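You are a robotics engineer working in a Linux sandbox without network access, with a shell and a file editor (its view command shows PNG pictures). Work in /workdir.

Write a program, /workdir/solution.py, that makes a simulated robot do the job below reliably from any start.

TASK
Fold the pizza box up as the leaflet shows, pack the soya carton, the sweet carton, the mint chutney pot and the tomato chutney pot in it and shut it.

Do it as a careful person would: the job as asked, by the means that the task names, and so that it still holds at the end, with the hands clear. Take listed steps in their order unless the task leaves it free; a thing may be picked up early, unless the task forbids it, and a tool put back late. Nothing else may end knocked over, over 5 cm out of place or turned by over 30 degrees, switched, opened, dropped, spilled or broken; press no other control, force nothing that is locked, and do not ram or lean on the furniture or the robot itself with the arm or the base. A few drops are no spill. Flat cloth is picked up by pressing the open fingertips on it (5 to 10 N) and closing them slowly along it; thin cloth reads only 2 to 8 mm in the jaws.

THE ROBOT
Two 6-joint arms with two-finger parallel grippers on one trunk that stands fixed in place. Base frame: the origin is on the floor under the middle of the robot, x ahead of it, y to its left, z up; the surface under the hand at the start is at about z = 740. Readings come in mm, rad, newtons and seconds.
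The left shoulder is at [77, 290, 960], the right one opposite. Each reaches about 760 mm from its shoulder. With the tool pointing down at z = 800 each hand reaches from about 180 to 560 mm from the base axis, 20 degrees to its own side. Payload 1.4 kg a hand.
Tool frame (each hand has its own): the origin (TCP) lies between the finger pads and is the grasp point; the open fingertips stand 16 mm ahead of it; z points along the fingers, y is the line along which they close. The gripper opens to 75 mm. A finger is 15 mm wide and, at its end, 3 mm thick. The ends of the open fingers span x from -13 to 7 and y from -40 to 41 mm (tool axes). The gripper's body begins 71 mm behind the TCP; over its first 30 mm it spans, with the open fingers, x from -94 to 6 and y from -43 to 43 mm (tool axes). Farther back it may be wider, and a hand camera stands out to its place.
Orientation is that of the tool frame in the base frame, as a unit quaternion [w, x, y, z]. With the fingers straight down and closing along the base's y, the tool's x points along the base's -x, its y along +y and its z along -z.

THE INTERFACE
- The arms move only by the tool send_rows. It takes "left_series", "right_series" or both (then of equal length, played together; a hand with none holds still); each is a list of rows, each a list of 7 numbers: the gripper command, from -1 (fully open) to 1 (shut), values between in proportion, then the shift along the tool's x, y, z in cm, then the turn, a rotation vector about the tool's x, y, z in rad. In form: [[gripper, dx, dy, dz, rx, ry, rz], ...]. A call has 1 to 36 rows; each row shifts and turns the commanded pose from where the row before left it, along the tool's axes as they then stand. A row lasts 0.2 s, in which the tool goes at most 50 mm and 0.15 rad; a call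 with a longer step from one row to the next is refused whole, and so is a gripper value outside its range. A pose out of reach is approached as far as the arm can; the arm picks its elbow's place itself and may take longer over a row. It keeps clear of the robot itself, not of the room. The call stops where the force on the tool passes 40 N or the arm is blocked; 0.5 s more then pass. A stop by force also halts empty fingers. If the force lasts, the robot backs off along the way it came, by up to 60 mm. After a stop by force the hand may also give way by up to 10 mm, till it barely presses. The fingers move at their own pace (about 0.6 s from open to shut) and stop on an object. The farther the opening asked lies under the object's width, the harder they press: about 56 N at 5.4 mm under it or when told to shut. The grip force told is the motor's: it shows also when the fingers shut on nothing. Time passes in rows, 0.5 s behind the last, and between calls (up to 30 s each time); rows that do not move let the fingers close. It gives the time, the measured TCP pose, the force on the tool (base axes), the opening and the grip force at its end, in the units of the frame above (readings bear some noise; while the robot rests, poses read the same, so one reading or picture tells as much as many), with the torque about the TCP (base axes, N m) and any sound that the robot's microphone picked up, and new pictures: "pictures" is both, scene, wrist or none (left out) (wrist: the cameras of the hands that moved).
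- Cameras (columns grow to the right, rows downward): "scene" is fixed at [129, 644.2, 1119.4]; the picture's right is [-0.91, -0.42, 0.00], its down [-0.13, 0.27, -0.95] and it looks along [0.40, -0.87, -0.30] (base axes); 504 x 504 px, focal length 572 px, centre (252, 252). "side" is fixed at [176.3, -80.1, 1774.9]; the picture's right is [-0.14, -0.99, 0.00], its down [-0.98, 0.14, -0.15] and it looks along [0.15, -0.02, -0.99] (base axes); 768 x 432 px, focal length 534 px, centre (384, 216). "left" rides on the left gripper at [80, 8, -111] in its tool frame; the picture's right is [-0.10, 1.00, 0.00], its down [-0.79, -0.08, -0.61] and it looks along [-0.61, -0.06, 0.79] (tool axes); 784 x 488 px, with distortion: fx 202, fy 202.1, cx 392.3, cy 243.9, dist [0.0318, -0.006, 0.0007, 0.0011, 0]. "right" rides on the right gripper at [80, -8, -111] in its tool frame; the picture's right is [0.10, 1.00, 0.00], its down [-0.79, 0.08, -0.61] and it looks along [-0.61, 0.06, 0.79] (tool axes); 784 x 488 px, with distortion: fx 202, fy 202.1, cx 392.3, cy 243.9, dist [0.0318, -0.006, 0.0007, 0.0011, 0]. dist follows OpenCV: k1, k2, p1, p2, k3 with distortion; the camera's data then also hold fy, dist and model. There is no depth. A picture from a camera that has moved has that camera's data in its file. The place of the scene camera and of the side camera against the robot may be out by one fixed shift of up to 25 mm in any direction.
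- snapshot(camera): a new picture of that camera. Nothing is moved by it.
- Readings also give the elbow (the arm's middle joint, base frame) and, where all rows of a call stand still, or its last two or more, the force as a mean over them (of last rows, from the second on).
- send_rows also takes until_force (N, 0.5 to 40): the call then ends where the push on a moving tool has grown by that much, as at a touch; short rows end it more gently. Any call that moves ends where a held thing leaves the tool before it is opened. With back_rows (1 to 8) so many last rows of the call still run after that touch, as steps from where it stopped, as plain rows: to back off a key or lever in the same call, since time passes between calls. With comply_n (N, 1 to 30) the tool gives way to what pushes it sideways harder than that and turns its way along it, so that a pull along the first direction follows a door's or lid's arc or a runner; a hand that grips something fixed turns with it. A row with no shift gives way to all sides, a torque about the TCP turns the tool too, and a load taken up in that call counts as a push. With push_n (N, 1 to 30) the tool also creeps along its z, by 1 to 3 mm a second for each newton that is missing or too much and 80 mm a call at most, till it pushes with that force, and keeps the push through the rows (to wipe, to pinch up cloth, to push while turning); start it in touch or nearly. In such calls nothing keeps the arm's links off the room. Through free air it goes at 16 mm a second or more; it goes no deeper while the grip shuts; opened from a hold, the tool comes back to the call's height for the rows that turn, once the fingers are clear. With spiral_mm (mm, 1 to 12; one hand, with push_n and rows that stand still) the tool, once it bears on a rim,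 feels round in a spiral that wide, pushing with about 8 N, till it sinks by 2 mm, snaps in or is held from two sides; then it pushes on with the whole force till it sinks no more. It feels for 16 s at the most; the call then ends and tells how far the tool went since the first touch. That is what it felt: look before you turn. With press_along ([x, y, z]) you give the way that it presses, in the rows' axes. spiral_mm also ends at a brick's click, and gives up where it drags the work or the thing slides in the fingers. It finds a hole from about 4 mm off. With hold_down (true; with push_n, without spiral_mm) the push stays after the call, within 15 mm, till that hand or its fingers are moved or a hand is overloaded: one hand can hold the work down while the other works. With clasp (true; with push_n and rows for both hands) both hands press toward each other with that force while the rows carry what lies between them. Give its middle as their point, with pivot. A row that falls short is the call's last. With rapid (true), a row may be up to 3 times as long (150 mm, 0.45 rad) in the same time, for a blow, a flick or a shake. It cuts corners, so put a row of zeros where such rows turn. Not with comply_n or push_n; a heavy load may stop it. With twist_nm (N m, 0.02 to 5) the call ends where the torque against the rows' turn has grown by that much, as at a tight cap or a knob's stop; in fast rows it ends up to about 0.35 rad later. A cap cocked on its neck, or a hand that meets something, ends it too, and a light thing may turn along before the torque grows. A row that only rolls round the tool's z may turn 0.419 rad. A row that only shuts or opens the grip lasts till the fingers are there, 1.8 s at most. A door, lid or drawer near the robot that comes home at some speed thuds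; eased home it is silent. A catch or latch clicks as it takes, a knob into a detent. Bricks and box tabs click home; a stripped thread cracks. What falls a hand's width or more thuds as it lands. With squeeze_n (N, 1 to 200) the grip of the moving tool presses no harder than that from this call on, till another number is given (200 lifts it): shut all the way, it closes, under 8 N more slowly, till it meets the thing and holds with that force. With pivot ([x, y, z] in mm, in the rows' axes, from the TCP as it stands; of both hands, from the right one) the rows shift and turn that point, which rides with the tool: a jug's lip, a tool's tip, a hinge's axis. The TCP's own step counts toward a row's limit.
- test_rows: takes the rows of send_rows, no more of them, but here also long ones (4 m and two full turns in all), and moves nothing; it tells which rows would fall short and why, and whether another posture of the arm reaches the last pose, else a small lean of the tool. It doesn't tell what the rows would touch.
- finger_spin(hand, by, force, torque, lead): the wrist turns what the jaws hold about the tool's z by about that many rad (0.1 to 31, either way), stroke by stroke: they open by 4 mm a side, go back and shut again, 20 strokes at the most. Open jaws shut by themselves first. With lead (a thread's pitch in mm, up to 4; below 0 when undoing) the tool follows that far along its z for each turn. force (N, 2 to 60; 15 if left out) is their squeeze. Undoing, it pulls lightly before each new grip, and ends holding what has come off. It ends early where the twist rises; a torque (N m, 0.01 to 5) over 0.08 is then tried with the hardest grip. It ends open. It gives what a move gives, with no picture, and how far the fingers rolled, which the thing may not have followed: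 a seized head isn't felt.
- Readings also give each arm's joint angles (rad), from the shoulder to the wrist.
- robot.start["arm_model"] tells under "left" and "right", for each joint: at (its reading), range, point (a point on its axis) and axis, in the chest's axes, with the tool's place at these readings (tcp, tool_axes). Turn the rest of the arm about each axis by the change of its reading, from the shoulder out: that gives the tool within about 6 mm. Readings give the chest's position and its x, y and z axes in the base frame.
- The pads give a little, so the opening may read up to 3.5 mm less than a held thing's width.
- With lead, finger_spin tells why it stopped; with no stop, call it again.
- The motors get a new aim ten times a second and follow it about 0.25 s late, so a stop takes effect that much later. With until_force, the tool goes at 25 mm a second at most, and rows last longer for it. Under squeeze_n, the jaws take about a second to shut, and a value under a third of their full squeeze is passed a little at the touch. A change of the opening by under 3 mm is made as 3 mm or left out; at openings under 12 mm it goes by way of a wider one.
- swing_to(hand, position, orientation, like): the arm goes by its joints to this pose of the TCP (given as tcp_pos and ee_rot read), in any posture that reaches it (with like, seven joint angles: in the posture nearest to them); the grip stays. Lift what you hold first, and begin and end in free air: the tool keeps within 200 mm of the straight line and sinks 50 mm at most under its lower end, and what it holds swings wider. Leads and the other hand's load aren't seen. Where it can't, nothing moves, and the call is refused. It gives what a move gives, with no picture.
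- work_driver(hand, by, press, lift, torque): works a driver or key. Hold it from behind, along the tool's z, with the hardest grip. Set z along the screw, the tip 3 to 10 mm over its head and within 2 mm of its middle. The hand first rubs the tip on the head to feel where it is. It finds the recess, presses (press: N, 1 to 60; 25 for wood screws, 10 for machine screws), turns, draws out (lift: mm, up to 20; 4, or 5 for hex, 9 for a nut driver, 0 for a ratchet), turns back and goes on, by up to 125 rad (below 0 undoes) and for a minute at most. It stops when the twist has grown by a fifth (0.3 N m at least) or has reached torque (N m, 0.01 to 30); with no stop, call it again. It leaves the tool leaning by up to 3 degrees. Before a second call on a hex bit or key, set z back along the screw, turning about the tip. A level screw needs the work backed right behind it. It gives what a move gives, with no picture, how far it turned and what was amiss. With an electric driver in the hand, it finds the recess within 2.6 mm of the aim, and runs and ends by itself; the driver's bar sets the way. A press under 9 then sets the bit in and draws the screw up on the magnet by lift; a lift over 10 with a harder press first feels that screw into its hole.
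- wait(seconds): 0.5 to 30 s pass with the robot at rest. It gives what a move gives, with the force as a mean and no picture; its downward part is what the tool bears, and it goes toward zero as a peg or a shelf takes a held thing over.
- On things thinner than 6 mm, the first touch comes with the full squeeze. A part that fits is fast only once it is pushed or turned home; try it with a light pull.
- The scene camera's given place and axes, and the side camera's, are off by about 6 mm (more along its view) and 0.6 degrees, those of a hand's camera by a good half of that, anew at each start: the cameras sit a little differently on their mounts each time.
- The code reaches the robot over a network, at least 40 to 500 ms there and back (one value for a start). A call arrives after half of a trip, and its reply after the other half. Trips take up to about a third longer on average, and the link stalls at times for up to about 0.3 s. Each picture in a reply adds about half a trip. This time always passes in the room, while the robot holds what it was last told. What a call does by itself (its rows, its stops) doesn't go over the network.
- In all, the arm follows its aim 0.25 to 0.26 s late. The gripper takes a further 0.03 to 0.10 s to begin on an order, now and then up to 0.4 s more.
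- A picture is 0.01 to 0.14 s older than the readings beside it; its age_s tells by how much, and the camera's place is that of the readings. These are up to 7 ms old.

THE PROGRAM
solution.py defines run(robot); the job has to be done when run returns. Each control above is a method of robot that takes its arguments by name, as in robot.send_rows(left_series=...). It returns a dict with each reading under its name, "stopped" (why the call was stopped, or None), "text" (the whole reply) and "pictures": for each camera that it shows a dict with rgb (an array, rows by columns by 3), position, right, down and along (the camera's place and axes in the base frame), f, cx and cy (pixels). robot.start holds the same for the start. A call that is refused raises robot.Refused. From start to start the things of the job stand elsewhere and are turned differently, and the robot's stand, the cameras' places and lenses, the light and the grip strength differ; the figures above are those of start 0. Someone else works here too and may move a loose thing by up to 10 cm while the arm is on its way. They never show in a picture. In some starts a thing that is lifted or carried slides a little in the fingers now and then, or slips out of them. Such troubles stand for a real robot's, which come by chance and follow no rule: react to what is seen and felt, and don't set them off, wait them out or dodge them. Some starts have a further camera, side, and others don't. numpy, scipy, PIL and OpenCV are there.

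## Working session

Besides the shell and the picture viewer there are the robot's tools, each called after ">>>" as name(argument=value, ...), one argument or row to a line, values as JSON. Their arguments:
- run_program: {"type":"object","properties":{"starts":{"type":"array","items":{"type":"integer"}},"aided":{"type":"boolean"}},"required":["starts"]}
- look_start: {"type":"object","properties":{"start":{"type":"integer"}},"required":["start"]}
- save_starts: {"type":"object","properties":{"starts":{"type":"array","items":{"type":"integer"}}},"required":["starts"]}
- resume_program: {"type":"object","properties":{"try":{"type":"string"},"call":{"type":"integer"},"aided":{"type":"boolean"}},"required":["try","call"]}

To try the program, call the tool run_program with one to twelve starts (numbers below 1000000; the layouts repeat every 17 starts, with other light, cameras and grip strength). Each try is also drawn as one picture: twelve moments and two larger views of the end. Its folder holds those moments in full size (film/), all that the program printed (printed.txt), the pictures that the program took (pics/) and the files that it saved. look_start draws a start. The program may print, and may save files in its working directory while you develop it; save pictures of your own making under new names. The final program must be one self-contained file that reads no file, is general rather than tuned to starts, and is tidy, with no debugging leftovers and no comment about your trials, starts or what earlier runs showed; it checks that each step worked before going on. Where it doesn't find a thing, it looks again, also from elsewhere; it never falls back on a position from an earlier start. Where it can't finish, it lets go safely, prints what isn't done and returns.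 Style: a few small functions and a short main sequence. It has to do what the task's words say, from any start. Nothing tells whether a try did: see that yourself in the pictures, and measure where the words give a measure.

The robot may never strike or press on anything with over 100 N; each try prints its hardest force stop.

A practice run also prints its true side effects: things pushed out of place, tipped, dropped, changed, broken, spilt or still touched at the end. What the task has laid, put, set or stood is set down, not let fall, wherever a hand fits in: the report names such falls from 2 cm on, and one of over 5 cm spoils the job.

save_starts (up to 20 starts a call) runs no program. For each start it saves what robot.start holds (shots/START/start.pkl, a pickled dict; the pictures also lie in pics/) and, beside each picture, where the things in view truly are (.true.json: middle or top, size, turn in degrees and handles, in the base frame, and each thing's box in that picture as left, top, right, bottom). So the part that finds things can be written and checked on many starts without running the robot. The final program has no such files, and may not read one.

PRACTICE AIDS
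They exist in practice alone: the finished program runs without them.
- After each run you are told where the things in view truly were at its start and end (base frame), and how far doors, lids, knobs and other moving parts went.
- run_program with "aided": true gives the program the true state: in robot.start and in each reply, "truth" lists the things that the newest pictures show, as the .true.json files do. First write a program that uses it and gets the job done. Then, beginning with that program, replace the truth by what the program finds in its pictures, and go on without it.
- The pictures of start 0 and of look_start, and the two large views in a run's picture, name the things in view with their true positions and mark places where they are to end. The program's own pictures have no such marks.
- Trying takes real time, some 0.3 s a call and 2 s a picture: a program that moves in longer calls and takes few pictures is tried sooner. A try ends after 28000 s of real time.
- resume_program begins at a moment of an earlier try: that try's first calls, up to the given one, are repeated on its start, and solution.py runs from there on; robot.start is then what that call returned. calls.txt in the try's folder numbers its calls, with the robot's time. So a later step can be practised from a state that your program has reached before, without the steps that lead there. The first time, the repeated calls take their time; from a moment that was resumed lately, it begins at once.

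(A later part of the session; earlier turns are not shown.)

```bash
cd /workdir; cat src/e_arm.py
```

```text
# ---------------------------------------------------------------- the arms

GIVE = 1 / vec(80, 80, 80, 10, 10, 10)          # rad per N m by which each motor gives way
FLEX = vec(1, 1, 1.7, 6, 6, 6) / 1000           # rad per N m by which each joint bends, unseen by its motor
STICKING = vec(6, 12, 13, 8, 7, 7) / 1000       # rad by which each joint trails its command
OPEN = 75.0
NO_FORCE = np.zeros(3)
SHELF = (192, 865)          # the robot's own shelf ends before this x and below this z; no command may enter it
HAND_CORNERS = vec((7, 26, -55), (7, -26, -55), (-99, 15, -65), (-99, -15, -65), (103, 0, -100))    # with the jaws shut


class Aim(NamedTuple):
    """A true TCP pose, the jaws' opening (None keeps it) and the force to exert at the tool point `at`; base frame."""
    p: np.ndarray
    R: np.ndarray
    jaws: float = None
    force: np.ndarray = NO_FORCE
    at: np.ndarray = TIP


def tip_at(point, R, jaws=None):
    return Aim(vec(*point) - R @ TIP, R, jaws)


class Arm:
    """Moves one soft arm to true poses: it allows for the arm's flaws, its friction and its give under a load."""

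    def __init__(self, job, hand):
        self.job, self.world, self.hand = job, job.world, hand
        self.lag = np.array([-STICKING, STICKING])
        self.slack, self.jaws, self.force, self.at = np.zeros(6), OPEN, NO_FORCE, TIP
        self.meant, self.command = self.joints, None

    @property
    def joints(self):
        return inverse(self.hand, *reading(self.job.reply, self.hand))[0]

    @property
    def width(self):
        return self.job.reply[self.hand + '_gripper_width']

    @property
    def grip(self):
        return self.job.reply[self.hand + '_grip_force']

    def torques(self, q, force, lever):
        return forward(self.hand, q)[2].T @ np.r_[force, np.cross(lever, force)] / 1000

    def pose(self, q=None):
        """The true TCP pose at some joint readings of the unloaded arm, or else now."""
        if q is None:
            q = self.joints - FLEX * self.torques(self.joints, self.force, reading(self.job.reply, self.hand)[1] @ self.at)
        return self.world.tool(self.hand, q, self.slack[0])

    def point(self, on=TIP):
        """Where a point of the tool is, in the box frame."""
        p, R = self.pose()
        return (p + R @ on - self.world.origin) @ self.world.axes

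    def solve(self, p, R):
        """The joint readings at a true pose, and their margin."""
        shift, turn = np.zeros(3), np.eye(3)
        for _ in range(4):
            q, margin = inverse(self.hand, p + shift, turn @ R)
            (p_read, R_read), (p_true, R_true) = forward(self.hand, q)[:2], self.pose(q)
            shift, turn = p_read - p_true, R_read @ R_true.T
        return q, margin

    def margin(self, *aims):
        return min(self.solve(aim.p, aim.R)[1] for aim in aims)

    def swing(self, aim):
        """Goes to an aim through free air, whatever was commanded before."""
        q = self.solve(aim.p, aim.R)[0]
        self.slack = np.clip((q - self.joints) / STICKING, -1, 1)
        self.meant, self.force, self.command = q, NO_FORCE, forward(self.hand, q)[:2]
        self.job.call('swing_to', hand=self.hand, position=self.command[0].tolist(),
                      orientation=np.roll(Rotation.from_matrix(self.command[1]).as_quat(), 1).tolist(), like=np.insert(q, 2, 0).tolist())

    def rows_to(self, q, jaws, force, lever):
        """The rows that take the command on, so that the joints will read q under this force."""
        self.slack = np.clip(self.slack + 2 * (q - self.meant) / STICKING, -1, 1)
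        for _ in range(4):
            p, R, _ = forward(self.hand, q + self.lag.mean(0) + self.slack * (self.lag[1] - self.lag[0]) / 2
                              + (GIVE + FLEX) * self.torques(q, force, lever))
            corners = p + (HAND_CORNERS + np.sign(HAND_CORNERS) * jaws / 2 * EY) @ R.T
            too_near = max([0, *(SHELF[0] - corners[corners[:, 2] < SHELF[1], 0])])
            if too_near < 1:
                break
            force = force + too_near / 7 * EX
        p0, R0 = self.command
        turn = rotvec_of(R0.T @ R)
        count = int(max(np.linalg.norm(p - p0) / 49, np.linalg.norm(turn) / 0.149)) + 1
        self.meant, self.command = q, (p, R)
        return [[float(np.clip(1 - 2 * jaws / OPEN, -1, 1)), *((p - p0) @ R0 @ spin(turn * i / count) / count / 10).tolist(),
                 *(turn / count).tolist()] for i in range(count)]

    def plan(self, aim, step, turn, by_joints):
        """The rows to an aim, in a straight line for the tool point that it names, or else by the joints."""
        (p0, R0), q0, jaws0, force0, at0 = self.pose(self.meant), self.meant, self.jaws, self.force, self.at
        q1 = self.solve(aim.p, aim.R)[0]
        self.jaws, self.force, self.at = jaws0 if aim.jaws is None else aim.jaws, aim.force, aim.at
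        start, end, whole = p0 + R0 @ aim.at, aim.p + aim.R @ aim.at, rotvec_of(R0.T @ aim.R)
        load = np.linalg.norm(aim.force - force0) + np.linalg.norm(np.cross(R0 @ (aim.at - at0), force0)) / 100
        count = 1 + int(max(np.linalg.norm(aim.p - p0) / step, np.linalg.norm(whole) / turn, load / 3,
                            by_joints * np.abs(q1 - q0).max() / turn))
        rows = []
        for share in np.arange(1, count + 1) / count:
            R = R0 @ spin(share * whole)
            q = q0 + share * (q1 - q0) if by_joints else self.solve(start + share * (end - start) - R @ aim.at, R)[0]
            jaws, force, at = (old + share * (new - old) for old, new in ((jaws0, self.jaws), (force0, aim.force), (at0, aim.at)))
            rows += self.rows_to(q, jaws, force, R @ at)
            check_hands(self, q)  #dev
        return rows

    def move(self, *aims, step=35, turn=0.11, by_joints=False, free=False, rest=0, **options):
        """Moves through aims; free says that nothing is touched at the end, so that the friction can be learnt."""
        if self.margin(*aims) < 0:
            raise Stuck(f'the {self.hand} hand cannot reach {aims[-1].p.round()}')
        before = self.joints
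        if (aims[0].jaws or 0) > self.width:
            self.jaws = max(self.jaws, self.width)
        rows = [row for aim in aims for row in self.plan(aim, step, turn, by_joints)]
        rows += [[rows[-1][0], 0, 0, 0, 0, 0, 0]] * rest
        pictures = options.pop('pictures', 'none')
        for first in range(0, len(rows), 36):
            reply = self.job.call('send_rows', **{self.hand + '_series': rows[first:first + 36]}, **options,
                                  pictures=pictures if first + 36 >= len(rows) else 'none')
            if reply['stopped'] or any('out of reach' in key for key in reply):
                self.swing(Aim(*self.pose()))
                raise Stopped(f'the {self.hand} hand was stopped: {reply["stopped"]}')
        if free:
            self.learn_friction(before)

    def learn_friction(self, before):
        trail = inverse(self.hand, *self.command)[0] - self.joints
        for joint, (way, moved) in enumerate(zip(self.slack, self.joints - before)):
            end = int(way > 0)
            if abs(way) > 0.95 and (way * moved > 0.003 or way * trail[joint] > way * self.lag[end, joint]):
                self.lag[end, joint] = np.clip(trail[joint], -0.04, 0.04)

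    def settle(self, aim, tolerance=1.0):
        """Creeps up on an aim in free air."""
        for _ in range(4):
            p, R = self.pose()
            if np.linalg.norm(p + R @ aim.at - aim.p - aim.R @ aim.at) < tolerance:
                break
            error = self.solve(aim.p, aim.R)[0] - self.joints
            self.slack = np.where(np.abs(error) > 0.002, np.sign(error), self.slack)
            self.move(aim, free=True)

    def track(self, *aims, most=12.0, tolerance=3.0, step=8):
        """Follows aims against a load, pushing as hard as it takes, up to `most`; returns by how much it misses the last."""
        force = self.force
        for aim in aims:
            for _ in range(4):
                self.move(aim._replace(force=force), step=step)
                p, R = self.pose()
                miss = aim.p + aim.R @ aim.at - p - R @ aim.at
                levers = np.array([self.torques(self.meant, axis, R @ aim.at) for axis in np.eye(3)])
                force = force + 0.6 * np.linalg.solve(1000 * levers * GIVE @ levers.T, miss)
                force = force * min(1, most / np.linalg.norm(force))
                if np.linalg.norm(miss) < tolerance:
                    break
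            D('track', self.point(aim.at), self.width, self.force @ self.world.axes, quiet=True)  #dev
        return np.linalg.norm(miss)

    def travel(self, aim, height=TABLE + 130, **options):
        """Up to a height of the TCP, over to an aim and down to it."""
        way = [Aim(*self.pose(self.meant)), aim]
        lifted = [stop._replace(p=vec(*stop.p[:2], height)) for stop in way if stop.p[2] < height - 1]
        self.move(*lifted, aim, by_joints=True, free=True, turn=0.14, **options)

    def withdraw(self, jaws=OPEN, height=TABLE + 90):
        """Lets go and rises straight up."""
        p, R = self.pose()
        self.move(Aim(p, R, jaws), rest=2, squeeze_n=200)
        self.move(Aim(vec(p[0], p[1], max(p[2], height)), R), step=15, free=True)

    def park(self):
        s = SIDE[self.hand]
        self.travel(Aim(vec(250, 400 * s, 950), down(180 + 15 * s), OPEN))

    def picture(self, aim=None, **options):
        """A picture of the hand's camera, from an aim or from where it is."""
        if aim is None:
            reply = self.job.robot.snapshot(camera=self.hand)
        else:
            self.travel(aim, rest=2, pictures='wrist', **options)
            reply = self.job.reply
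        return labelled(reply['pictures'][self.hand], self.hand, self.job.reply, self.slack[0])


class Job:
    """The robot, its last readings and what is known of the box."""

    def __init__(self, robot):
        self.robot, self.reply, self.world = robot, robot.start, World()
        self.left, self.right = Arm(self, 'left'), Arm(self, 'right')

    def call(self, control, **arguments):
        self.reply = getattr(self.robot, control)(**arguments)
        return self.reply

    def aim(self, point, R, jaws=None, force=NO_FORCE, on=TIP, at=None):
        """The aim that puts the tool point `on` at a point; point, orientation and force are given in the box frame."""
        origin, axes = self.world.origin, self.world.axes
        return Aim(origin + axes @ (vec(*point) - R @ on), axes @ R, jaws, axes @ vec(*force), on if at is None else at)
```

```bash
cd /workdir; cat src/f_survey.py src/g_fold.py src/h_two.py
```

```text
# ---------------------------------------------------------------- finding the box

VIEWS = {'right': [((360, -200, 900), (180, 20, 180)), ((390, -140, 850), (115, 15, 90)), ((290, -160, 840), (135, 10, 0)),
                   ((430, -260, 840), (200, 25, 200)), ((380, -300, 850), (260, 15, 270)), ((300, -260, 830), (230, 5, 0))],
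         'left': [((330, 60, 900), (130, 20, 130)), ((380, 20, 850), (80, 25, 110)), ((270, 60, 850), (70, 12, 0)),
                  ((370, 70, 860), (120, 5, 90)), ((280, 0, 840), (170, 10, 120)), ((300, -30, 840), (210, 15, 120))]}


def survey(arm, turns):
    """Looks at the box from several sides, which also shows the arm's flaws."""
    world = arm.world
    pictures = [arm.picture(tip_at(point, down(*way), OPEN), height=0) for point, way in VIEWS[arm.hand]]
    world.learn_fingertips(pictures)
    seen = 0
    for picture in pictures:
        if not seen:
            world.search(picture, turns)
        seen += world.see(picture, 80)
        D('view', sum(world.support.values()), world.state[:3], quiet=True)  #dev
    if seen < 3:
        raise Stuck('the blank was not found')
    world.trust(arm.hand)


def overhead(job, x, y, height=300):
    """The aim that has a hand's camera over a point of the box, with the whole box in its view."""
    return job.aim((x, y, height), down(0), OPEN, on=vec(80, 0, -111))


def look(arm, *views):
    """Finds the box, and the angles of the creases that are in doubt; a further view is taken only if need be."""
    world = arm.world
    for view in (*views, overhead(arm.job, 55, 30), overhead(arm.job, 80, 110, 330)):
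        if arm.margin(view) < 0:
            continue
        picture, state = arm.picture(view), world.state.copy()
        world.search(picture, np.arange(-20, 21, 4.0))
        if world.see(picture, 70):
            if world.doubts.max() >= UNSURE:
                world.read_creases(picture)
                world.see(picture, 70)
            D('look', sum(world.support.values()), world.state[:3], *[f'{n}:{a:.0f}' for n, a, d in zip(CREASES, world.angles, world.doubts) if n in NEW])  #dev
            NEW.clear()  #dev
            return picture
        world.state = state
    raise Stuck('the box is out of sight')


def begin(job):
    """Takes both hands out of each other's way."""
    for arm in sorted((job.left, job.right), key=lambda arm: -SIDE[arm.hand] * arm.pose()[0][1]):
        s = SIDE[arm.hand]
        arm.swing(Aim(vec(250, 400 * s, 950), down(180 + 15 * s)))


# ---------------------------------------------------------------- creasing with one hand

PRESS = 24.0
HAND_LENGTH = 256.0         # from the wrist to the fingertips
WRIST_TORQUE = 3800.0       # N mm that the wrist bears without being taken for blocked
CLEAR = 62.0                # a fingertip this high passes over the walls


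class Straddle:
    """A hand whose inner finger stands on the card and holds it down, while its outer finger moves a panel.

    `out` is the heading from the inner to the outer finger. A positive lean raises the outer finger,
    a positive roll swings it toward the fingers' narrow edge.
    """

    def __init__(self, arm, foot, out, sense=None):
        self.arm, self.job, self.foot, self.out = arm, arm.job, vec(foot[0], foot[1], 2.5), out
        self.sense = sense or min((1, -1), key=lambda s: abs(arm.solve(*self.job.aim(self.foot, down(out + 90 * s))[:2])[0][5]))

    def aim(self, lean, width, jaws=None, roll=0, lift=None, drag=2.0):
        """The aim at this lean and width of the jaws: pressing as hard as the wrist bears, or else lifted."""
        out, (s, c) = self.out + self.sense * roll, sincos(lean)
        press = min(PRESS, (WRIST_TORQUE - drag * HAND_LENGTH * c) / (HAND_LENGTH * abs(s) + width * c / 2 + 1))
        force = -press * EZ - drag * rz(out) @ EX if lift is None else NO_FORCE
        return self.job.aim(self.foot + (lift or 0) * EZ, down(out + 90 * self.sense, -lean, out), jaws, force,
                            TIP - self.sense * width / 2 * EY)

    def say(self, tag):  #dev
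        D(tag, *[(self.arm.point(TIP + k * self.sense * self.arm.width / 2 * EY) - self.foot) @ rz(self.out) for k in (-1, 1)], 'w', self.arm.width, round(self.arm.grip), 'F', round(np.linalg.norm(self.job.reply[self.arm.hand + '_force'])))  #dev

    def lean(self):
        return np.degrees(np.arcsin(self.sense * self.arm.pose()[1][2, 1]))

    def plant(self, lean=1):
        high, low = (self.aim(lean, OPEN, OPEN, lift=lift) for lift in (CLEAR, 7))
        self.arm.travel(high, height=0)
        self.arm.settle(high, 2)
        self.arm.move(low, step=15, free=True)
        self.arm.settle(low, 1.5)
        self.arm.move(self.aim(lean, OPEN, lift=-2), self.aim(lean, OPEN), step=4)

    def stand(self, lean, jaws=None, drag=2.0, width=None, **options):
        """Leans about the planted finger and works the jaws."""
        self.arm.move(self.aim(lean, width or self.arm.width, jaws, drag=drag), turn=0.05, **options)

    def close(self, lean, least, squeeze=10):
        """Closes on the panel, keeping the planted finger in its place, till the jaws stand."""
        for _ in range(10):
            width = self.arm.width
            self.stand(lean, least, 3, squeeze_n=squeeze)
            if self.arm.width > width - 1 or self.arm.width < least + 1:
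                break
        self.say('close')  #dev

    def catch_flat_edge(self, lift=16):
        """Takes the edge of a flat panel with the very tip of the outer finger, and raises it a little."""
        for lean in (-2.5, -3.2, -3.9, -4.6):
            self.stand(lean)
            if self.lean() < -1.9:
                break
        self.close(lean, OPEN - 19)
        self.stand(lean, self.arm.width - 6, 4, squeeze_n=16)
        self.stand(lift, None, 5)
        self.say('first')  #dev

    def stroke(self, least):
        """Takes a raised edge on the outer finger's pad, leans over with it and closes to that width."""
        self.close(-1, least)
        self.stand(30, least, 3, max(least, self.arm.width - 8))
        self.say('lean')  #dev
        self.close(30, least)

    def leave(self):
        self.stand(min(self.lean(), 10), OPEN, width=OPEN, squeeze_n=200)
        self.arm.move(self.aim(3, OPEN, lift=8), self.aim(0, OPEN, lift=CLEAR), step=15, free=True)


def bend(arm, crease, goal, along=0.0):
    """Works a level crease, at a place along it, till its panel rests at about the goal's angle."""
    job, world, panel = arm.job, arm.world, PANELS[crease]
    hinge, length = panel.at * panel.out + along * np.abs(np.cross(panel.out, EZ)), (panel.outline @ panel.out[:2]).max() - panel.at
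    for _ in range(9):
        look(arm, Straddle(arm, hinge - 65 * panel.out, heading(panel.out)).aim(0, OPEN, OPEN, lift=90))
        rest = world.angle(crease)
        if rest > goal:
            return
        inset = min(58, OPEN - 5 - length * sincos(rest)[1])
        hand = Straddle(arm, hinge - inset * panel.out, heading(panel.out))
        try:
            hand.plant()
            if rest < 5:
                hand.catch_flat_edge(26 if crease == 'inner' else 16)
            else:
                hand.stroke(0.87 * inset - 0.4 * max(0, inset - 15))
            hand.leave()
        except Stopped:
            arm.withdraw()
        world.expect(crease, rest + 20, 20)
    raise Stuck(f'the {crease} panel does not stay up')


# ---------------------------------------------------------------- folding with both hands

def come_down(arm, point, R, jaws, height=CLEAR + 10):
    """Brings the fingertips straight down to a point of the box frame, without touching anything."""
    high, low = arm.job.aim((point[0], point[1], height), R, jaws), arm.job.aim(point, R, jaws)
    arm.travel(high, squeeze_n=200)
    arm.settle(high, 2)
    arm.move(low, step=15, free=True)
    arm.settle(low, 2)


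def pin(arm, x, y, R, jaws=OPEN, press=20.0):
    """Holds the box's floor down on the table with the fingertips."""
    come_down(arm, (x, y, 11), R, jaws)
    D('pin0', arm.point())  #dev
    arm.move(arm.job.aim((x, y, 0.5), R), arm.job.aim((x, y, 2.5), R, force=-press * EZ), step=4)


def unpin(arm):
    p, R = arm.pose()
    arm.move(Aim(p, R), Aim(p + 8 * EZ, R), step=4)
    arm.move(Aim(p + 90 * EZ, R), step=20, free=True)


def sweep_ear(arm, side, end):
    """Sweeps an ear round its upright crease, far enough for it to stay turned in."""
    R = down(0, 22, 45 * end) if side < 0 else down(0, 18, 90 * end)
    way = [vec(side * (86.5 - 46 * s), end * (88.2 + 46 * c), 31 - 8 * max(c, 0)) for s, c in map(sincos, np.arange(-50, 126, 12.5))]
    way[0] = way[0] + (10 * side * (side > 0), 8 * end, 0)
    come_down(arm, way[0], R, 0)
    for a in (way[1:6], way[6:8], way[8:11], way[11:13], way[13:]):  #dev
        arm.move(*(arm.job.aim(station, R) for station in a), step=8)  #dev
        D('ear', arm.point() - a[-1], arm.job.left.point(), arm.job.right.point())  #dev
    arm.move(*(arm.job.aim(station, R) for station in way[-2:8:-1]), step=10)
    arm.move(arm.job.aim(way[9] + 55 * EZ, R), step=15, free=True)


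def turn_ear(holder, pusher, side, end):
    """One hand pins the floor and props the side, which would else tip in and jam the ear; the other turns the ear."""
    pin(holder, 32 * side, -50 * end, down(-90 * end, 25, -90 * end))
    D('pin', holder.point(), holder.job.reply[holder.hand + '_force'])  #dev
    sweep_ear(pusher, side, end)
    unpin(holder)


# Stations of the hand that rolls the front: y and z of its leading fingertip, its lean and the jaws' width.
LIFT = vec((-215, 3, 24, 0), (-193, 3, 24, 0), (-186, 14, 26, 0), (-178, 30, 26, 0), (-166, 48, 26, 0))
ROLL = vec((-162, 52, 26, 0), (-150, 52, 26, 0), (-138, 64, 24, 10), (-122, 74, 20, 35), (-104, 79, 17, 60), (-85, 79, 14, 65),
           (-68, 74, 12, 65), (-57, 64, 10, 65), (-55, 50, 8, 62), (-58, 37, 6, 55), (-66, 24, 3, 42), (-75, 15, 1, 26), (-79, 11, 0, 18))


def roll_front(holder, pusher):
    """Raises the front wall, rolls its top and the inner wall over the ears and pinches the tabs home."""
    def stations(table):
        return [job.aim((0, y, z), spin(np.radians(lean) * EX) @ down(0, np.interp(y, (-160, -80), (0, 15))), width, on=TIP - width / 2 * EY)
                for y, z, lean, width in table]

    job = holder.job
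    pin(holder, 0, 50, down(90, 25, 90), press=24)
    come_down(pusher, (0, *LIFT[0, :2]), down(0, 24, -90), 0)
    for a in stations(LIFT[1:]):  #dev
        pusher.move(a, step=7)  #dev
        D('lift', pusher.point(a.at), pusher.width)  #dev
    pusher.track(*stations(ROLL))
    pusher.move(job.aim((0, -88.2, 11), down(0, 15), 0), rest=3)
    D('pinch', pusher.point(), pusher.width)  #dev
    pusher.withdraw(30, TABLE + 140)
    unpin(holder)
```

```bash
cd /workdir; cat src/c_vision.py src/d_world.py
```

```text
# ---------------------------------------------------------------- pictures

CARD_OVER_TABLE = 0.26      # how much the card's log(red / blue) lies above the table's
UNSURE = 10.0               # a panel whose angle is in this much doubt is not used to place the box


def project(picture, pose, points):
    """Pixels of points, seen by a camera at pose = (position, axes); nan for what lies out of its sight."""
    x, y, z = np.moveaxis((points - pose[0]) @ pose[1], -1, 0)
    z = np.where(z > 0.39 * np.hypot(x, y), z, np.nan)
    x, y = x / z, y / z
    k1, k2, p1, p2, k3 = picture.get('dist', np.zeros(5))
    r2 = x * x + y * y
    k = 1 + r2 * (k1 + r2 * (k2 + r2 * k3))
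    x, y = x * k + 2 * p1 * x * y + p2 * (r2 + 2 * x * x), y * k + p1 * (r2 + 2 * y * y) + 2 * p2 * x * y
    return np.stack([picture['f'] * x + picture['cx'], picture.get('fy', picture['f']) * y + picture['cy']], -1) - 0.5


def colours_at(picture, pixels):
    """Smoothed colours at a grid of pixels; black outside the picture."""
    if 'smooth' not in picture:
        picture['smooth'] = cv2.GaussianBlur(picture['rgb'].astype(np.float32), (0, 0), 0.7)
    return cv2.remap(picture['smooth'], np.nan_to_num(pixels, nan=-9).astype(np.float32), None, cv2.INTER_LINEAR)


def brownness(colours):
    return np.log((colours[..., 0] + 4) / (colours[..., 2] + 4))


def table_grid(x0, x1, y0, y1, step, z):
    x, y = np.meshgrid(np.arange(x0, x1, step), np.arange(y0, y1, step))
    return np.dstack([x, y, np.full(x.shape, z)]).astype(float)


def find_edges(picture, pixels, normals, reach, limit):
    """For each pixel, how far along its normal the card ends and the table begins; nan where no such edge is near."""
    steps = np.arange(-reach - 4, reach + 4.1, 0.5)
    colours = colours_at(picture, pixels[:, None] + steps[None, :, None] * normals[:, None])
    brown, green = brownness(colours), colours[..., 1]
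    inside, outside = np.s_[:, 3:-13], np.s_[:, 13:-3]
    fits = (brown[inside] > limit) & (brown[outside] < limit) & (brown[outside] > limit - 0.3) & (green.min(1, keepdims=True) > 1) \
        & (green[outside] > 0.75 * green[inside]) & (green[inside] > 0.3 * green[outside])
    drop = np.where(fits, brown[inside] - brown[outside], 0)
    best = (np.minimum(drop, 0.3) * (1 - 0.3 * np.abs(steps[8:-8]) / reach)).argmax(1)
    rows, near = np.arange(len(best))[:, None], best[:, None] + np.arange(3, 14)
    window = colours[rows, near]
    slope = np.einsum('nkc,nc->nk', window[:, 2:] - window[:, :-2], window[:, -1] - window[:, 0]).clip(1e-3) ** 2
    return np.where(drop[rows[:, 0], best] > 0.14, np.sum(slope * steps[near[:, 1:-1]], 1) / slope.sum(1), np.nan)


def nudged(pose, change):
    return pose[0] + change[:3], spin(change[3:6]) @ pose[1]


def match_box(picture, pose, spread, angles, doubts, limit):
    """Fits the camera's pose (box frame, with covariance spread) and the crease angles to the box's outline.

    Returns the changes to both, their covariance and the share of each panel's outline that was found.
    """
    size = 6 + len(angles)
    root = np.zeros((size, size))
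    root[:6, :6], root[6:, 6:] = np.linalg.cholesky(spread), np.diag(doubts)
    state, sure = np.zeros(size), {'floor': True}
    for name, doubt in zip(CREASES, doubts):
        sure[name] = doubt < UNSURE and sure[PANELS[name].parent]
    for reach in (20, 12, 7, 4, 3):
        change = root @ state
        now = nudged(pose, change)
        index, face, points, outward = silhouette(angles + change[6:], now[0])
        pixels = project(picture, now, points)
        along = project(picture, now, points + np.cross(outward, points - now[0]) / 300) - pixels
        normals = along[:, ::-1] * (1, -1) / np.linalg.norm(along, axis=1, keepdims=True)
        normals *= np.sign(np.sum(normals * (project(picture, now, points + outward) - pixels), 1))[:, None]
        edges = find_edges(picture, pixels, normals, reach, limit)
        found = np.isfinite(edges) & np.array(list(sure.values()))[EDGE_PANEL[index]]
        targets = (pixels + edges[:, None] * normals)[found]

        def misses(trial):
            change = root @ trial
            seen = project(picture, nudged(pose, change), edge_places(angles + change[6:], index[found], face[found]))
            return np.nan_to_num(np.sum((seen - targets) * normals[found], 1))

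        def costs(trial):
            scale, miss = max(0.6, reach / 6), misses(trial)
            return np.concatenate([np.sign(miss) * np.sqrt(np.log1p((miss / scale) ** 2)), trial])

        fit = least_squares(costs, state, max_nfev=15)
        state = fit.x
    good = index[found][np.abs(misses(state)) < 1.2]
    support = {name: int(np.sum(EDGE_PANEL[good] == i)) for i, name in enumerate(PANELS)}
    return root @ state, root @ np.linalg.inv(fit.jac.T @ fit.jac) @ root.T, support


def fingertip_pixel(grey, guess):
    """The apex of the dark finger near a pixel: the middle of its topmost row that is four pixels wide."""
    zoom, (left, top) = 4, np.round(guess - 16).astype(int)
    patch = cv2.resize(grey[top:top + 40, left:left + 32], None, fx=zoom, fy=zoom, interpolation=cv2.INTER_LINEAR)
    dark = patch < (np.percentile(patch, 3) + np.percentile(patch, 70)) / 2
    row = max(np.flatnonzero(dark.sum(1) < 4 * zoom), default=0)
    return vec(left, top) + (vec(np.flatnonzero(dark[row]).mean() if dark[row].any() else np.nan, row) + 0.5) / zoom - 0.5


# ---------------------------------------------------------------- what is known

APEX = vec(7, 39.2, 12.5)    # the tool point at which fingertip_pixel finds an open finger
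SLOTS = {'left': np.s_[3:45], 'right': np.s_[45:87], 'scene': np.s_[87:93], 'side': np.s_[93:99]}


class World:
    """A Kalman filter over the box's place and the flaws of both arms and all cameras, with the crease angles beside it."""

    def __init__(self):
        self.state, sigma = np.zeros(99), np.ones(99)
        for hand in SIDE:
            flaws = [np.r_[[2.0] * 3, 0.005 + 0.04 * np.abs(axis)] for axis, _ in links(hand)] + [vec(4, 4, 4, 0.008, 0.008, 0.008)]
            flaws[0][:3] = 5
            sigma[SLOTS[hand]] = np.ravel(flaws)
        sigma[SLOTS['scene']] = sigma[SLOTS['side']] = vec(15, 15, 15, 0.012, 0.012, 0.012)
        self.spread = np.diag(sigma ** 2)
        self.angles, self.doubts = np.zeros(len(CREASES)), np.full(len(CREASES), 0.05)
        self.limits, self.support = {}, {}

    @property
    def origin(self):
        return vec(self.state[0], self.state[1], TABLE)

    @property
    def axes(self):
        return rz(self.state[2])

    def angle(self, crease):
        return self.angles[CREASES.index(crease)]

    def expect(self, crease, angle, doubt):
        self.angles[CREASES.index(crease)], self.doubts[CREASES.index(crease)] = angle, doubt
        NEW.add(crease)  #dev

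    def loosen(self, shift=8.0, turn=3.0):
        """The box may have moved."""
        self.spread[:3], self.spread[:, :3] = 0, 0
        self.spread[:3, :3] = np.diag([shift, shift, turn]) ** 2

    def trust(self, hand):
        """This arm's flaws are known well enough; no later picture is to change them."""
        self.spread[SLOTS[hand]], self.spread[:, SLOTS[hand]] = 0, 0

    def tool(self, hand, q, slack, state=None):
        """The true TCP pose at the joint readings q; slack tells to which side the shoulder's play was last taken up."""
        flaws = (self.state if state is None else state)[SLOTS[hand]].reshape(7, 6)
        weight = 8.6 * np.sin(q[1]) + 5.3 * np.sin(q[1] + q[2] - 0.24) + 1.5 * np.sin(q[1:4].sum())
        return forward(hand, q + vec(-0.0033 * slack, 0.0013 * (weight - 9), 0, 0, 0, 0), flaws)[:2]

    def camera(self, picture, state=None):
        """The true pose of the camera that took a picture."""
        flaw = (self.state if state is None else state)[SLOTS[picture['camera']]][-6:]
        position, axes = nudged(picture['mount'], flaw)
        if picture['camera'] not in SIDE:
            return position, axes
        p, R = self.tool(picture['camera'], picture['joints'], picture['slack'], state)
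        return p + R @ position, R @ axes

    def camera_at_box(self, picture, state):
        position, axes = self.camera(picture, state)
        back = rz(-state[2])
        return back @ (position - vec(state[0], state[1], TABLE)), back @ axes

    def slopes(self, measure, camera):
        """The Jacobian of a measure of the state that depends on the box and one camera."""
        value = measure(self.state)
        H = np.zeros((len(value), len(self.state)))
        for i in np.r_[0:3, SLOTS[camera]]:
            H[:, i] = (measure(self.state + 1e-4 * (np.arange(len(self.state)) == i)) - value) / 1e-4
        return H

    def learn_fingertips(self, pictures):
        """Ties a hand's camera to its open fingertips, from pictures with different backgrounds."""
        first = pictures[0]
        grey = np.max([cv2.GaussianBlur(picture['rgb'].astype(np.float32).mean(2), (0, 0), 0.5) for picture in pictures], 0)

        def apexes(state):
            return project(first, nudged(first['mount'], state[SLOTS[first['camera']]][-6:]), APEX * vec((1, 1, 1), (1, -1, 1))).ravel()

        miss = np.ravel([fingertip_pixel(grey, guess) for guess in apexes(self.state).reshape(2, 2)]) - apexes(self.state)
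        if np.all(np.abs(miss) < 14):
            H = self.slopes(apexes, first['camera'])
            gain = self.spread @ H.T @ np.linalg.inv(H @ self.spread @ H.T + 0.4 ** 2 * np.eye(4))
            self.state, self.spread = self.state + gain @ miss, self.spread - gain @ H @ self.spread

    def card_limit(self, picture):
        """The brownness that parts card from table in this camera's pictures."""
        if picture['camera'] not in self.limits:
            colours = colours_at(picture, project(picture, self.camera(picture), table_grid(220, 560, -560, 400, 4, TABLE)))
            lit = colours[..., 1] > 0.6 * np.percentile(colours[..., 1], 80)
            counts, bins = np.histogram(brownness(colours[lit]), np.arange(-0.3, 1.0, 0.02))
            counts = np.convolve(counts, [1, 2, 3, 2, 1], 'same')
            gap = round(CARD_OVER_TABLE / 0.02)
            self.limits[picture['camera']] = bins[np.argmax(counts[:-gap] * np.sqrt(counts[gap:]))] + 0.01 + CARD_OVER_TABLE / 2
        return self.limits[picture['camera']]

    def votes(self, picture, grid):
        """For points of the table: 1 where the picture shows card toward them, -1 where it doesn't, 0 where it can't tell."""
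        colours = colours_at(picture, project(picture, self.camera(picture), grid))
        above = brownness(colours) - self.card_limit(picture)
        lit = colours[..., 1] > 0.45 * np.percentile(colours[..., 1][colours[..., 1] > 0], 80)
        return (lit * np.where((above > 0) & (above < 0.3), 1, -1)).astype(np.float32)

    def search(self, picture, turns):
        """Puts the box where its shape best covers the card in a picture, trying these turns of it."""
        grid, patch = table_grid(-240, 1040, -880, 680, 4, TABLE), table_grid(-400, 400, -400, 400, 4, 0)
        votes, eye, best = self.votes(picture, grid), self.camera_at_box(picture, self.state)[0], (-np.inf,)
        shape = hits_box(self.angles, eye, patch.reshape(-1, 3)).reshape(patch.shape[:2]).astype(np.float32)
        shape = 1.5 * shape - 0.5 * cv2.dilate(shape, np.ones((11, 11)))
        for yaw in self.state[2] + turns:
            turned = cv2.warpAffine(shape, cv2.getRotationMatrix2D((100, 100), -yaw, 1), shape.shape)
            _, score, _, (column, row) = cv2.minMaxLoc(cv2.matchTemplate(votes, turned, cv2.TM_CCORR))
            best = max(best, (score, *grid[row + 100, column + 100, :2], yaw))
        self.state[:3] = best[1:]
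        self.loosen(25, 6)

    def read_creases(self, picture):
        """Gives each crease in doubt the angle at which the box's shape best covers the card in a picture."""
        patch, eye = table_grid(-260, 260, -300, 420, 4, 0), self.camera_at_box(picture, self.state)[0]
        votes = self.votes(picture, self.origin + patch @ self.axes.T).ravel()
        rays, votes = patch.reshape(-1, 3)[votes != 0], votes[votes != 0]
        for i in np.flatnonzero(self.doubts >= UNSURE):
            tries = np.arange(max(0, self.angles[i] - 2.5 * self.doubts[i]), self.angles[i] + 2.5 * self.doubts[i], 3.0)
            scores = [votes[hits_box(np.where(np.arange(len(CREASES)) == i, angle, self.angles), eye, rays)].sum() for angle in tries]
            self.angles[i], self.doubts[i] = tries[np.argmax(scores - ((tries - self.angles[i]) / self.doubts[i]) ** 2)], 4.0

    def see(self, picture, least=40):
        """Updates everything from the box's outline in a picture, if enough of that is found; tells whether it was."""
        def away_from(pose):
            def measure(state):
                position, axes = self.camera_at_box(picture, state)
                return np.r_[position - pose[0], rotvec_of(axes @ pose[1].T)]
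            return measure

        noise = np.diag(vec(0.7, 0.7, 0.7, 0.0025, 0.0025, 0.0025) ** 2)
        guess = self.camera_at_box(picture, self.state)
        H = self.slopes(away_from(guess), picture['camera'])
        before = H @ self.spread @ H.T + noise
        change, after, self.support = match_box(picture, guess, before, self.angles, self.doubts, self.card_limit(picture))
        if sum(self.support.values()) < least:
            return False
        start, measure = self.state, away_from(nudged(guess, change))
        for _ in range(3):
            H = self.slopes(measure, picture['camera'])
            gain = self.spread @ H.T @ np.linalg.inv(H @ self.spread @ H.T + noise)
            self.state = start + gain @ (H @ (self.state - start) - measure(self.state))
        settled = np.eye(len(start)) - gain @ H
        self.spread = settled @ self.spread @ settled.T + gain @ (noise + after[:6, :6]) @ gain.T
        self.angles, self.doubts = self.angles + change[6:], np.sqrt(np.diag(after)[6:])
        return True


def labelled(picture, camera, reply, slack=0.0):
    """A picture with what World needs to know of it: its camera, that camera's mount and the arm's joints."""
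    position = vec(*picture['position'])
    u, _, vt = np.linalg.svd(vec(picture['right'], picture['down'], picture['along']).T)
    if camera not in SIDE:
        return dict(picture, camera=camera, mount=(position, u @ vt))
    p, R = reading(reply, camera)
    return dict(picture, camera=camera, mount=((position - p) @ R, R.T @ u @ vt), joints=inverse(camera, p, R)[0], slack=slack)
```

```bash
cd /workdir; cat dev/coll.py dev/harness.py dev/x2.py dev/x1.py dev/x3.py; cat pr; cat tmp/lib.py tmp/geo.py tmp/crop.py; ls runs | tail -12; ls start0 start0/pics; ls runs/051_start13
```

```text
from scipy.spatial import cKDTree
def hand_cloud(h,w):
    P=[]
    for H in np.arange(0,81,5.):
        x0=-5-H if H<=53 else max(-99,-58-(H-53)*2.3); t=3+min(H,62)*.31
        for x in np.linspace(x0,7,int((7-x0)/6)+2):
            tt=3+(t-3)*np.clip((x-x0)/25+H/100,0,1)
            for s in(1,-1): P+=[(x,s*w/2,16-H),(x,s*(w/2+tt),16-H)]
    for x in np.linspace(-94,6,13):
        for y in np.linspace(-45,45,12): P+=[(x,y,-71),(x,y,-101)]
    for z in np.arange(-100,-215,-8):
        for a in np.arange(0,6.28,.3): r=30 if z>-140 else 40; P.append((-44+r*np.cos(a),r*np.sin(a),z))
    for x in np.arange(-10,80,6): P.append((x,8*SIDE[h],-122))
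    for d in np.random.default_rng(0).normal(size=(40,3)): P.append([88,8*SIDE[h],-118]+15*d/np.linalg.norm(d))
    return np.array(P)
CLOUD={}
def cloud(h,p,R,g):
    w=round(37.5*(1-g)/15)*15
    if (h,w) not in CLOUD: CLOUD[h,w]=hand_cloud(h,w)
    return p+CLOUD[h,w]@R.T
import pickle
np.set_printoptions(precision=1, suppress=True, linewidth=170)
AB={'right side':'side+','left side':'side-','right front ear':'fe+','left front ear':'fe-','right back ear':'be+','left back ear':'be-','front wall':'front','wall top':'top','inner wall':'inner','back wall':'back','right lid wing':'w+','left lid wing':'w-','lid flap':'flap'}
class Spy:
    def __init__(s,robot): s.r=robot; s.start=robot.start; s.Refused=robot.Refused; s.n=0; s.T={}; s.seen={}; s.near=99; s.cps={}; s.log=[]; s.job=None; s.note(robot.start)
    def note(s,r):
        for t in r.get('truth') or []: s.T[t['name'].replace('pizza box ','')]=t
        s.log.append(dict(n=s.n,r={k:v for k,v in r.items() if k not in('pictures','text','arm_model')}))
        for k,v in r.items():
            if not (k.startswith(('left_','right_','chest','stop')) or 'allow a turn' in k or k in('t','text','truth','pictures','arm_model','taken')): print('  ##',s.n,k,':',str(v)[:160])
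        if r.get('stopped'): print('  ## stopped',s.n,r['stopped'][11:90])
    def __getattr__(s,name):
        def f(**k):
            r=getattr(s.r,name)(**k); s.n+=1; s.note(r); return r
        return f
    def news(s):
        o=''
        for n,t in s.T.items():
            if 'now' in t and abs(s.seen.get(n,0)-t['now'])>=.8: s.seen[n]=t['now']; o+=f" {AB.get(n,n)}={t['now']:.0f}"
        b=s.T.get('pizza box')
        if b:
            v=np.r_[b['centre'][:2],b['centre'][2]-741,b['yaw']%360,b['tilt']]
            if abs(v-s.seen.get('box',0)).max()>1.3: s.seen['box']=v; o+=' box(%s)'%','.join('%.0f'%a for a in v)
        if s.near<20: o+=f' near{s.near:.0f}'
        s.near=99; return o
SPY=None
def D(*a,quiet=False):
    if not (quiet and QUIET): print(SPY.n,*[round(float(x),1) if isinstance(x,(float,np.floating)) else x for x in a],SPY.news())
QUIET=True
def check_hands(arm,q):
    o=arm.job.left if arm.hand=='right' else arm.job.right; a,b=arm.pose(q),o.pose(o.meant)
    if np.linalg.norm(a[0]-b[0])<330:
        d=cKDTree(cloud(o.hand,*b,1-o.jaws/37.5)).query(cloud(arm.hand,*a,1-arm.jaws/37.5),distance_upper_bound=60)[0].min(); SPY.near=min(SPY.near,d)
        if d<5: print(f'  ## hands {d:.0f}',arm.hand,a[0])
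def cp(name):
    j=SPY.job; SPY.cps[name]=(SPY.n,pickle.dumps(dict(n=SPY.n,T=SPY.T,seen=SPY.seen,world=j.world.__dict__,extra={k:v for k,v in j.__dict__.items() if k not in('robot','reply','world','left','right')},reply={k:v for k,v in j.reply.items() if k.startswith(('left','right'))},arms={a.hand:{k:v for k,v in a.__dict__.items() if k not in('job','world')} for a in(j.left,j.right)})))
def truepose(arm):
    W=arm.world; pic=arm.picture(); g=W.camera_at_box(pic,W.state)
    ch,_,sup=match_box(pic,g,np.diag(vec(8,8,8,.04,.04,.04)**2),W.angles,W.doubts,W.card_limit(pic)); pc,C=nudged(g,ch)
    m,M=nudged(pic['mount'],W.state[SLOTS[arm.hand]][-6:]); R=C@M.T; return pc-R@m,R,sum(sup.values())
def peek(cam='side'):
    SPY.snapshot(camera=cam); D('peek')
def run(robot):
    global SPY
    SPY=Spy(robot); st=STATE and pickle.loads(STATE)
    if st: SPY.start={**st['reply'],**robot.start}
    j=SPY.job=Job(SPY)
    if st:
        SPY.n=st['n']; SPY.T={**st['T'],**SPY.T}; SPY.seen=st['seen']; j.world.__dict__.update(st['world']); j.__dict__.update(st['extra'])
        for a in(j.left,j.right): a.__dict__.update(st['arms'][a.hand])
    try: experiment(j)
    except Exception:
        import traceback,sys; e=sys.exc_info(); print('EXC',repr(e[1])[:150],[f'{f.name}:{f.lineno}' for f in traceback.extract_tb(e[2])][1:])
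    D('end t=%.0f'%j.reply.get('t',0)); cp('end'); pickle.dump(SPY.cps,open('cps.pkl','wb')); pickle.dump(SPY.log,open('log.pkl','wb'))
    print('\n'*3000+' '*3000)
NEW=set()
QUIET=False
def experiment(j):
    roll_front(j.right,j.left); j.left.park()
    for n in ('front','top','inner','front ear+','front ear-','side+','side-'): j.world.expect(n,90,2)
    look(j.right); cp('roll')
def experiment(j):
    begin(j); survey(j,j.right,False); j.right.park(); survey(j,j.left); j.left.park(); cp('cal')
    for s,m in ((1,'+'),(-1,'-')):
        f=Fold(j.right,'side'+m,(86.5*s,10),90-90*s,50); f.hover(57); foot=f.bite()
        f.first_lift(foot)
        for i in range(4):
            f.stroke(foot,33)
            if j.right.width<30: break
        f.leave(foot,33); j.world.expect(f.crease,60,15); f.hover(30); cp('up'+m)
import re
def experiment(j):
    a=j.left; out=[]
    p0,R0=reading(j.reply,'left')
    def row(pa,Ra,pb,Rb): return [1.0,*((pb-pa)@Ra/10).tolist(),*rotvec_of(Ra.T@Rb).tolist()]
    for y,z in ((-70,764),(-70,810),(100,764)):
      for yaw,lean,tw in ((180,0,0),(180,20,130),(180,20,180),(180,20,90),(135,20,130),(90,20,90),(90,0,0),(90,20,180),(45,10,90)):
        R=down(yaw,lean,tw); A=vec(380,y,z)-R@TIP; B=vec(180,y,z)-R@TIP
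        r=j.robot.r.test_rows(left_series=[row(p0,R0,A,R),row(A,R,B,R)])
        t=r['text']; m=re.findall(r'short by ([\d.]+) mm',t)
        if not out: print(t[:600])
        out.append(1)
        c=cloud('left',B,R,1); k=c[:,2]<865
        print(y,z,(yaw,lean,tw),m,'body' in t,'model',round(192-c[k,0].min()),'cam',(B+R@vec(88,8,-118)).round())
#!/bin/bash
cd /workdir; d=$(ls -d runs/*|tail -${1:-1}|head -1); echo $d; grep -v '^\s*$' $d/printed.txt | cut -c1-330
import glob,json,pickle,time,sys,os
os.chdir('/workdir')
for f in sorted(glob.glob('/workdir/src/[a-z]_*.py')): exec(compile(open(f).read(),f,'exec'))
np.set_printoptions(precision=1,suppress=True,linewidth=170)
def load(p):
    c=json.load(open(p+'.json')); c['rgb']=np.ascontiguousarray(cv2.imread(p+'.png')[...,::-1]); return c
def draw(W,pic,pose=None):
    im=np.ascontiguousarray(pic['rgb'][...,::-1]); pose=pose or W.camera_at_box(pic,W.state)
    for u in project(pic,pose,silhouette(W.angles,pose[0])[2]):
        if np.isfinite(u).all(): cv2.circle(im,tuple((u*8).round().astype(int)),5,(255,0,0),-1,cv2.LINE_AA,3)
    return im
def D(*a,**k): pass
def check_hands(*a): pass
class Mock:
    def __init__(s,r): s.start=r
def restore(run,name):
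    d=glob.glob(f'runs/{run:03d}_*')[0]; st=pickle.loads(pickle.load(open(d+'/cps.pkl','rb'))[name][1]); j=Job(Mock(st['reply'])); j.world.__dict__.update(st['world']); j.__dict__.update(st['extra'])
    for a in(j.left,j.right): a.__dict__.update(st['arms'][a.hand])
    return j
NEW=set()
exec(open('/workdir/tmp/lib.py').read()); exec(open('/workdir/dev/coll.py').read())
def base(p,R,box):
    A=rz(box[2]); return vec(box[0],box[1],TABLE)+A@p, A@R
def marg(h,tip,R,box):
    p,Rb=base(vec(*tip)-R@TIP,R,box); return inverse(h,p,Rb)[1]
def cl(h,tip,R,w): return cloud(h,vec(*tip)-R@TIP,R,1-w/37.5)
def clear(a,b): return cKDTree(a).query(b)[0].min()
def shelf(c,box):
    q=vec(box[0],box[1],TABLE)+c@rz(box[2]).T; m=q[:,2]<865
    return (q[m,0]-192).min() if m.any() else 99
def earpath(s,e,r=42,a0=-35,a1=118,z=24,n=7):
    return [vec(86.5*s-s*r*sincos(a)[0],88.2*e+e*r*sincos(a)[1],z) for a in np.linspace(a0,a1,n)]
import sys,glob,cv2,numpy as np
d=glob.glob(f'/workdir/runs/{int(sys.argv[1]):03d}_*')[0]; cam=sys.argv[2]; x0,y0,x1,y1,k,cols=map(int,sys.argv[3:9])
fs=sorted(glob.glob(d+f'/pics/*_{cam}.png'))
if len(sys.argv)>9: fs=[fs[int(i)] for i in sys.argv[9].split(',')]
I=[cv2.resize(cv2.imread(f)[y0:y1,x0:x1],None,fx=k/10,fy=k/10,interpolation=cv2.INTER_CUBIC) for f in fs]
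while len(I)%cols: I.append(I[0]*0)
cv2.imwrite('/workdir/tmp/a.png',np.vstack([np.hstack(I[i:i+cols]) for i in range(0,len(I),cols)])); print(len(fs))
040_start13
041_start13
042_start13
043_start13
044_start13
045_start13
046_start13
047_start13
048_start13
049_start13
050_start13
051_start13
start0:
pics

start0/pics:
000_left.json
000_left.png
000_right.json
000_right.png
000_scene.json
000_scene.png
000_side.json
000_side.png
calls.txt
cps.pkl
film
film.png
log.pkl
pics
printed.txt
solution.py
```

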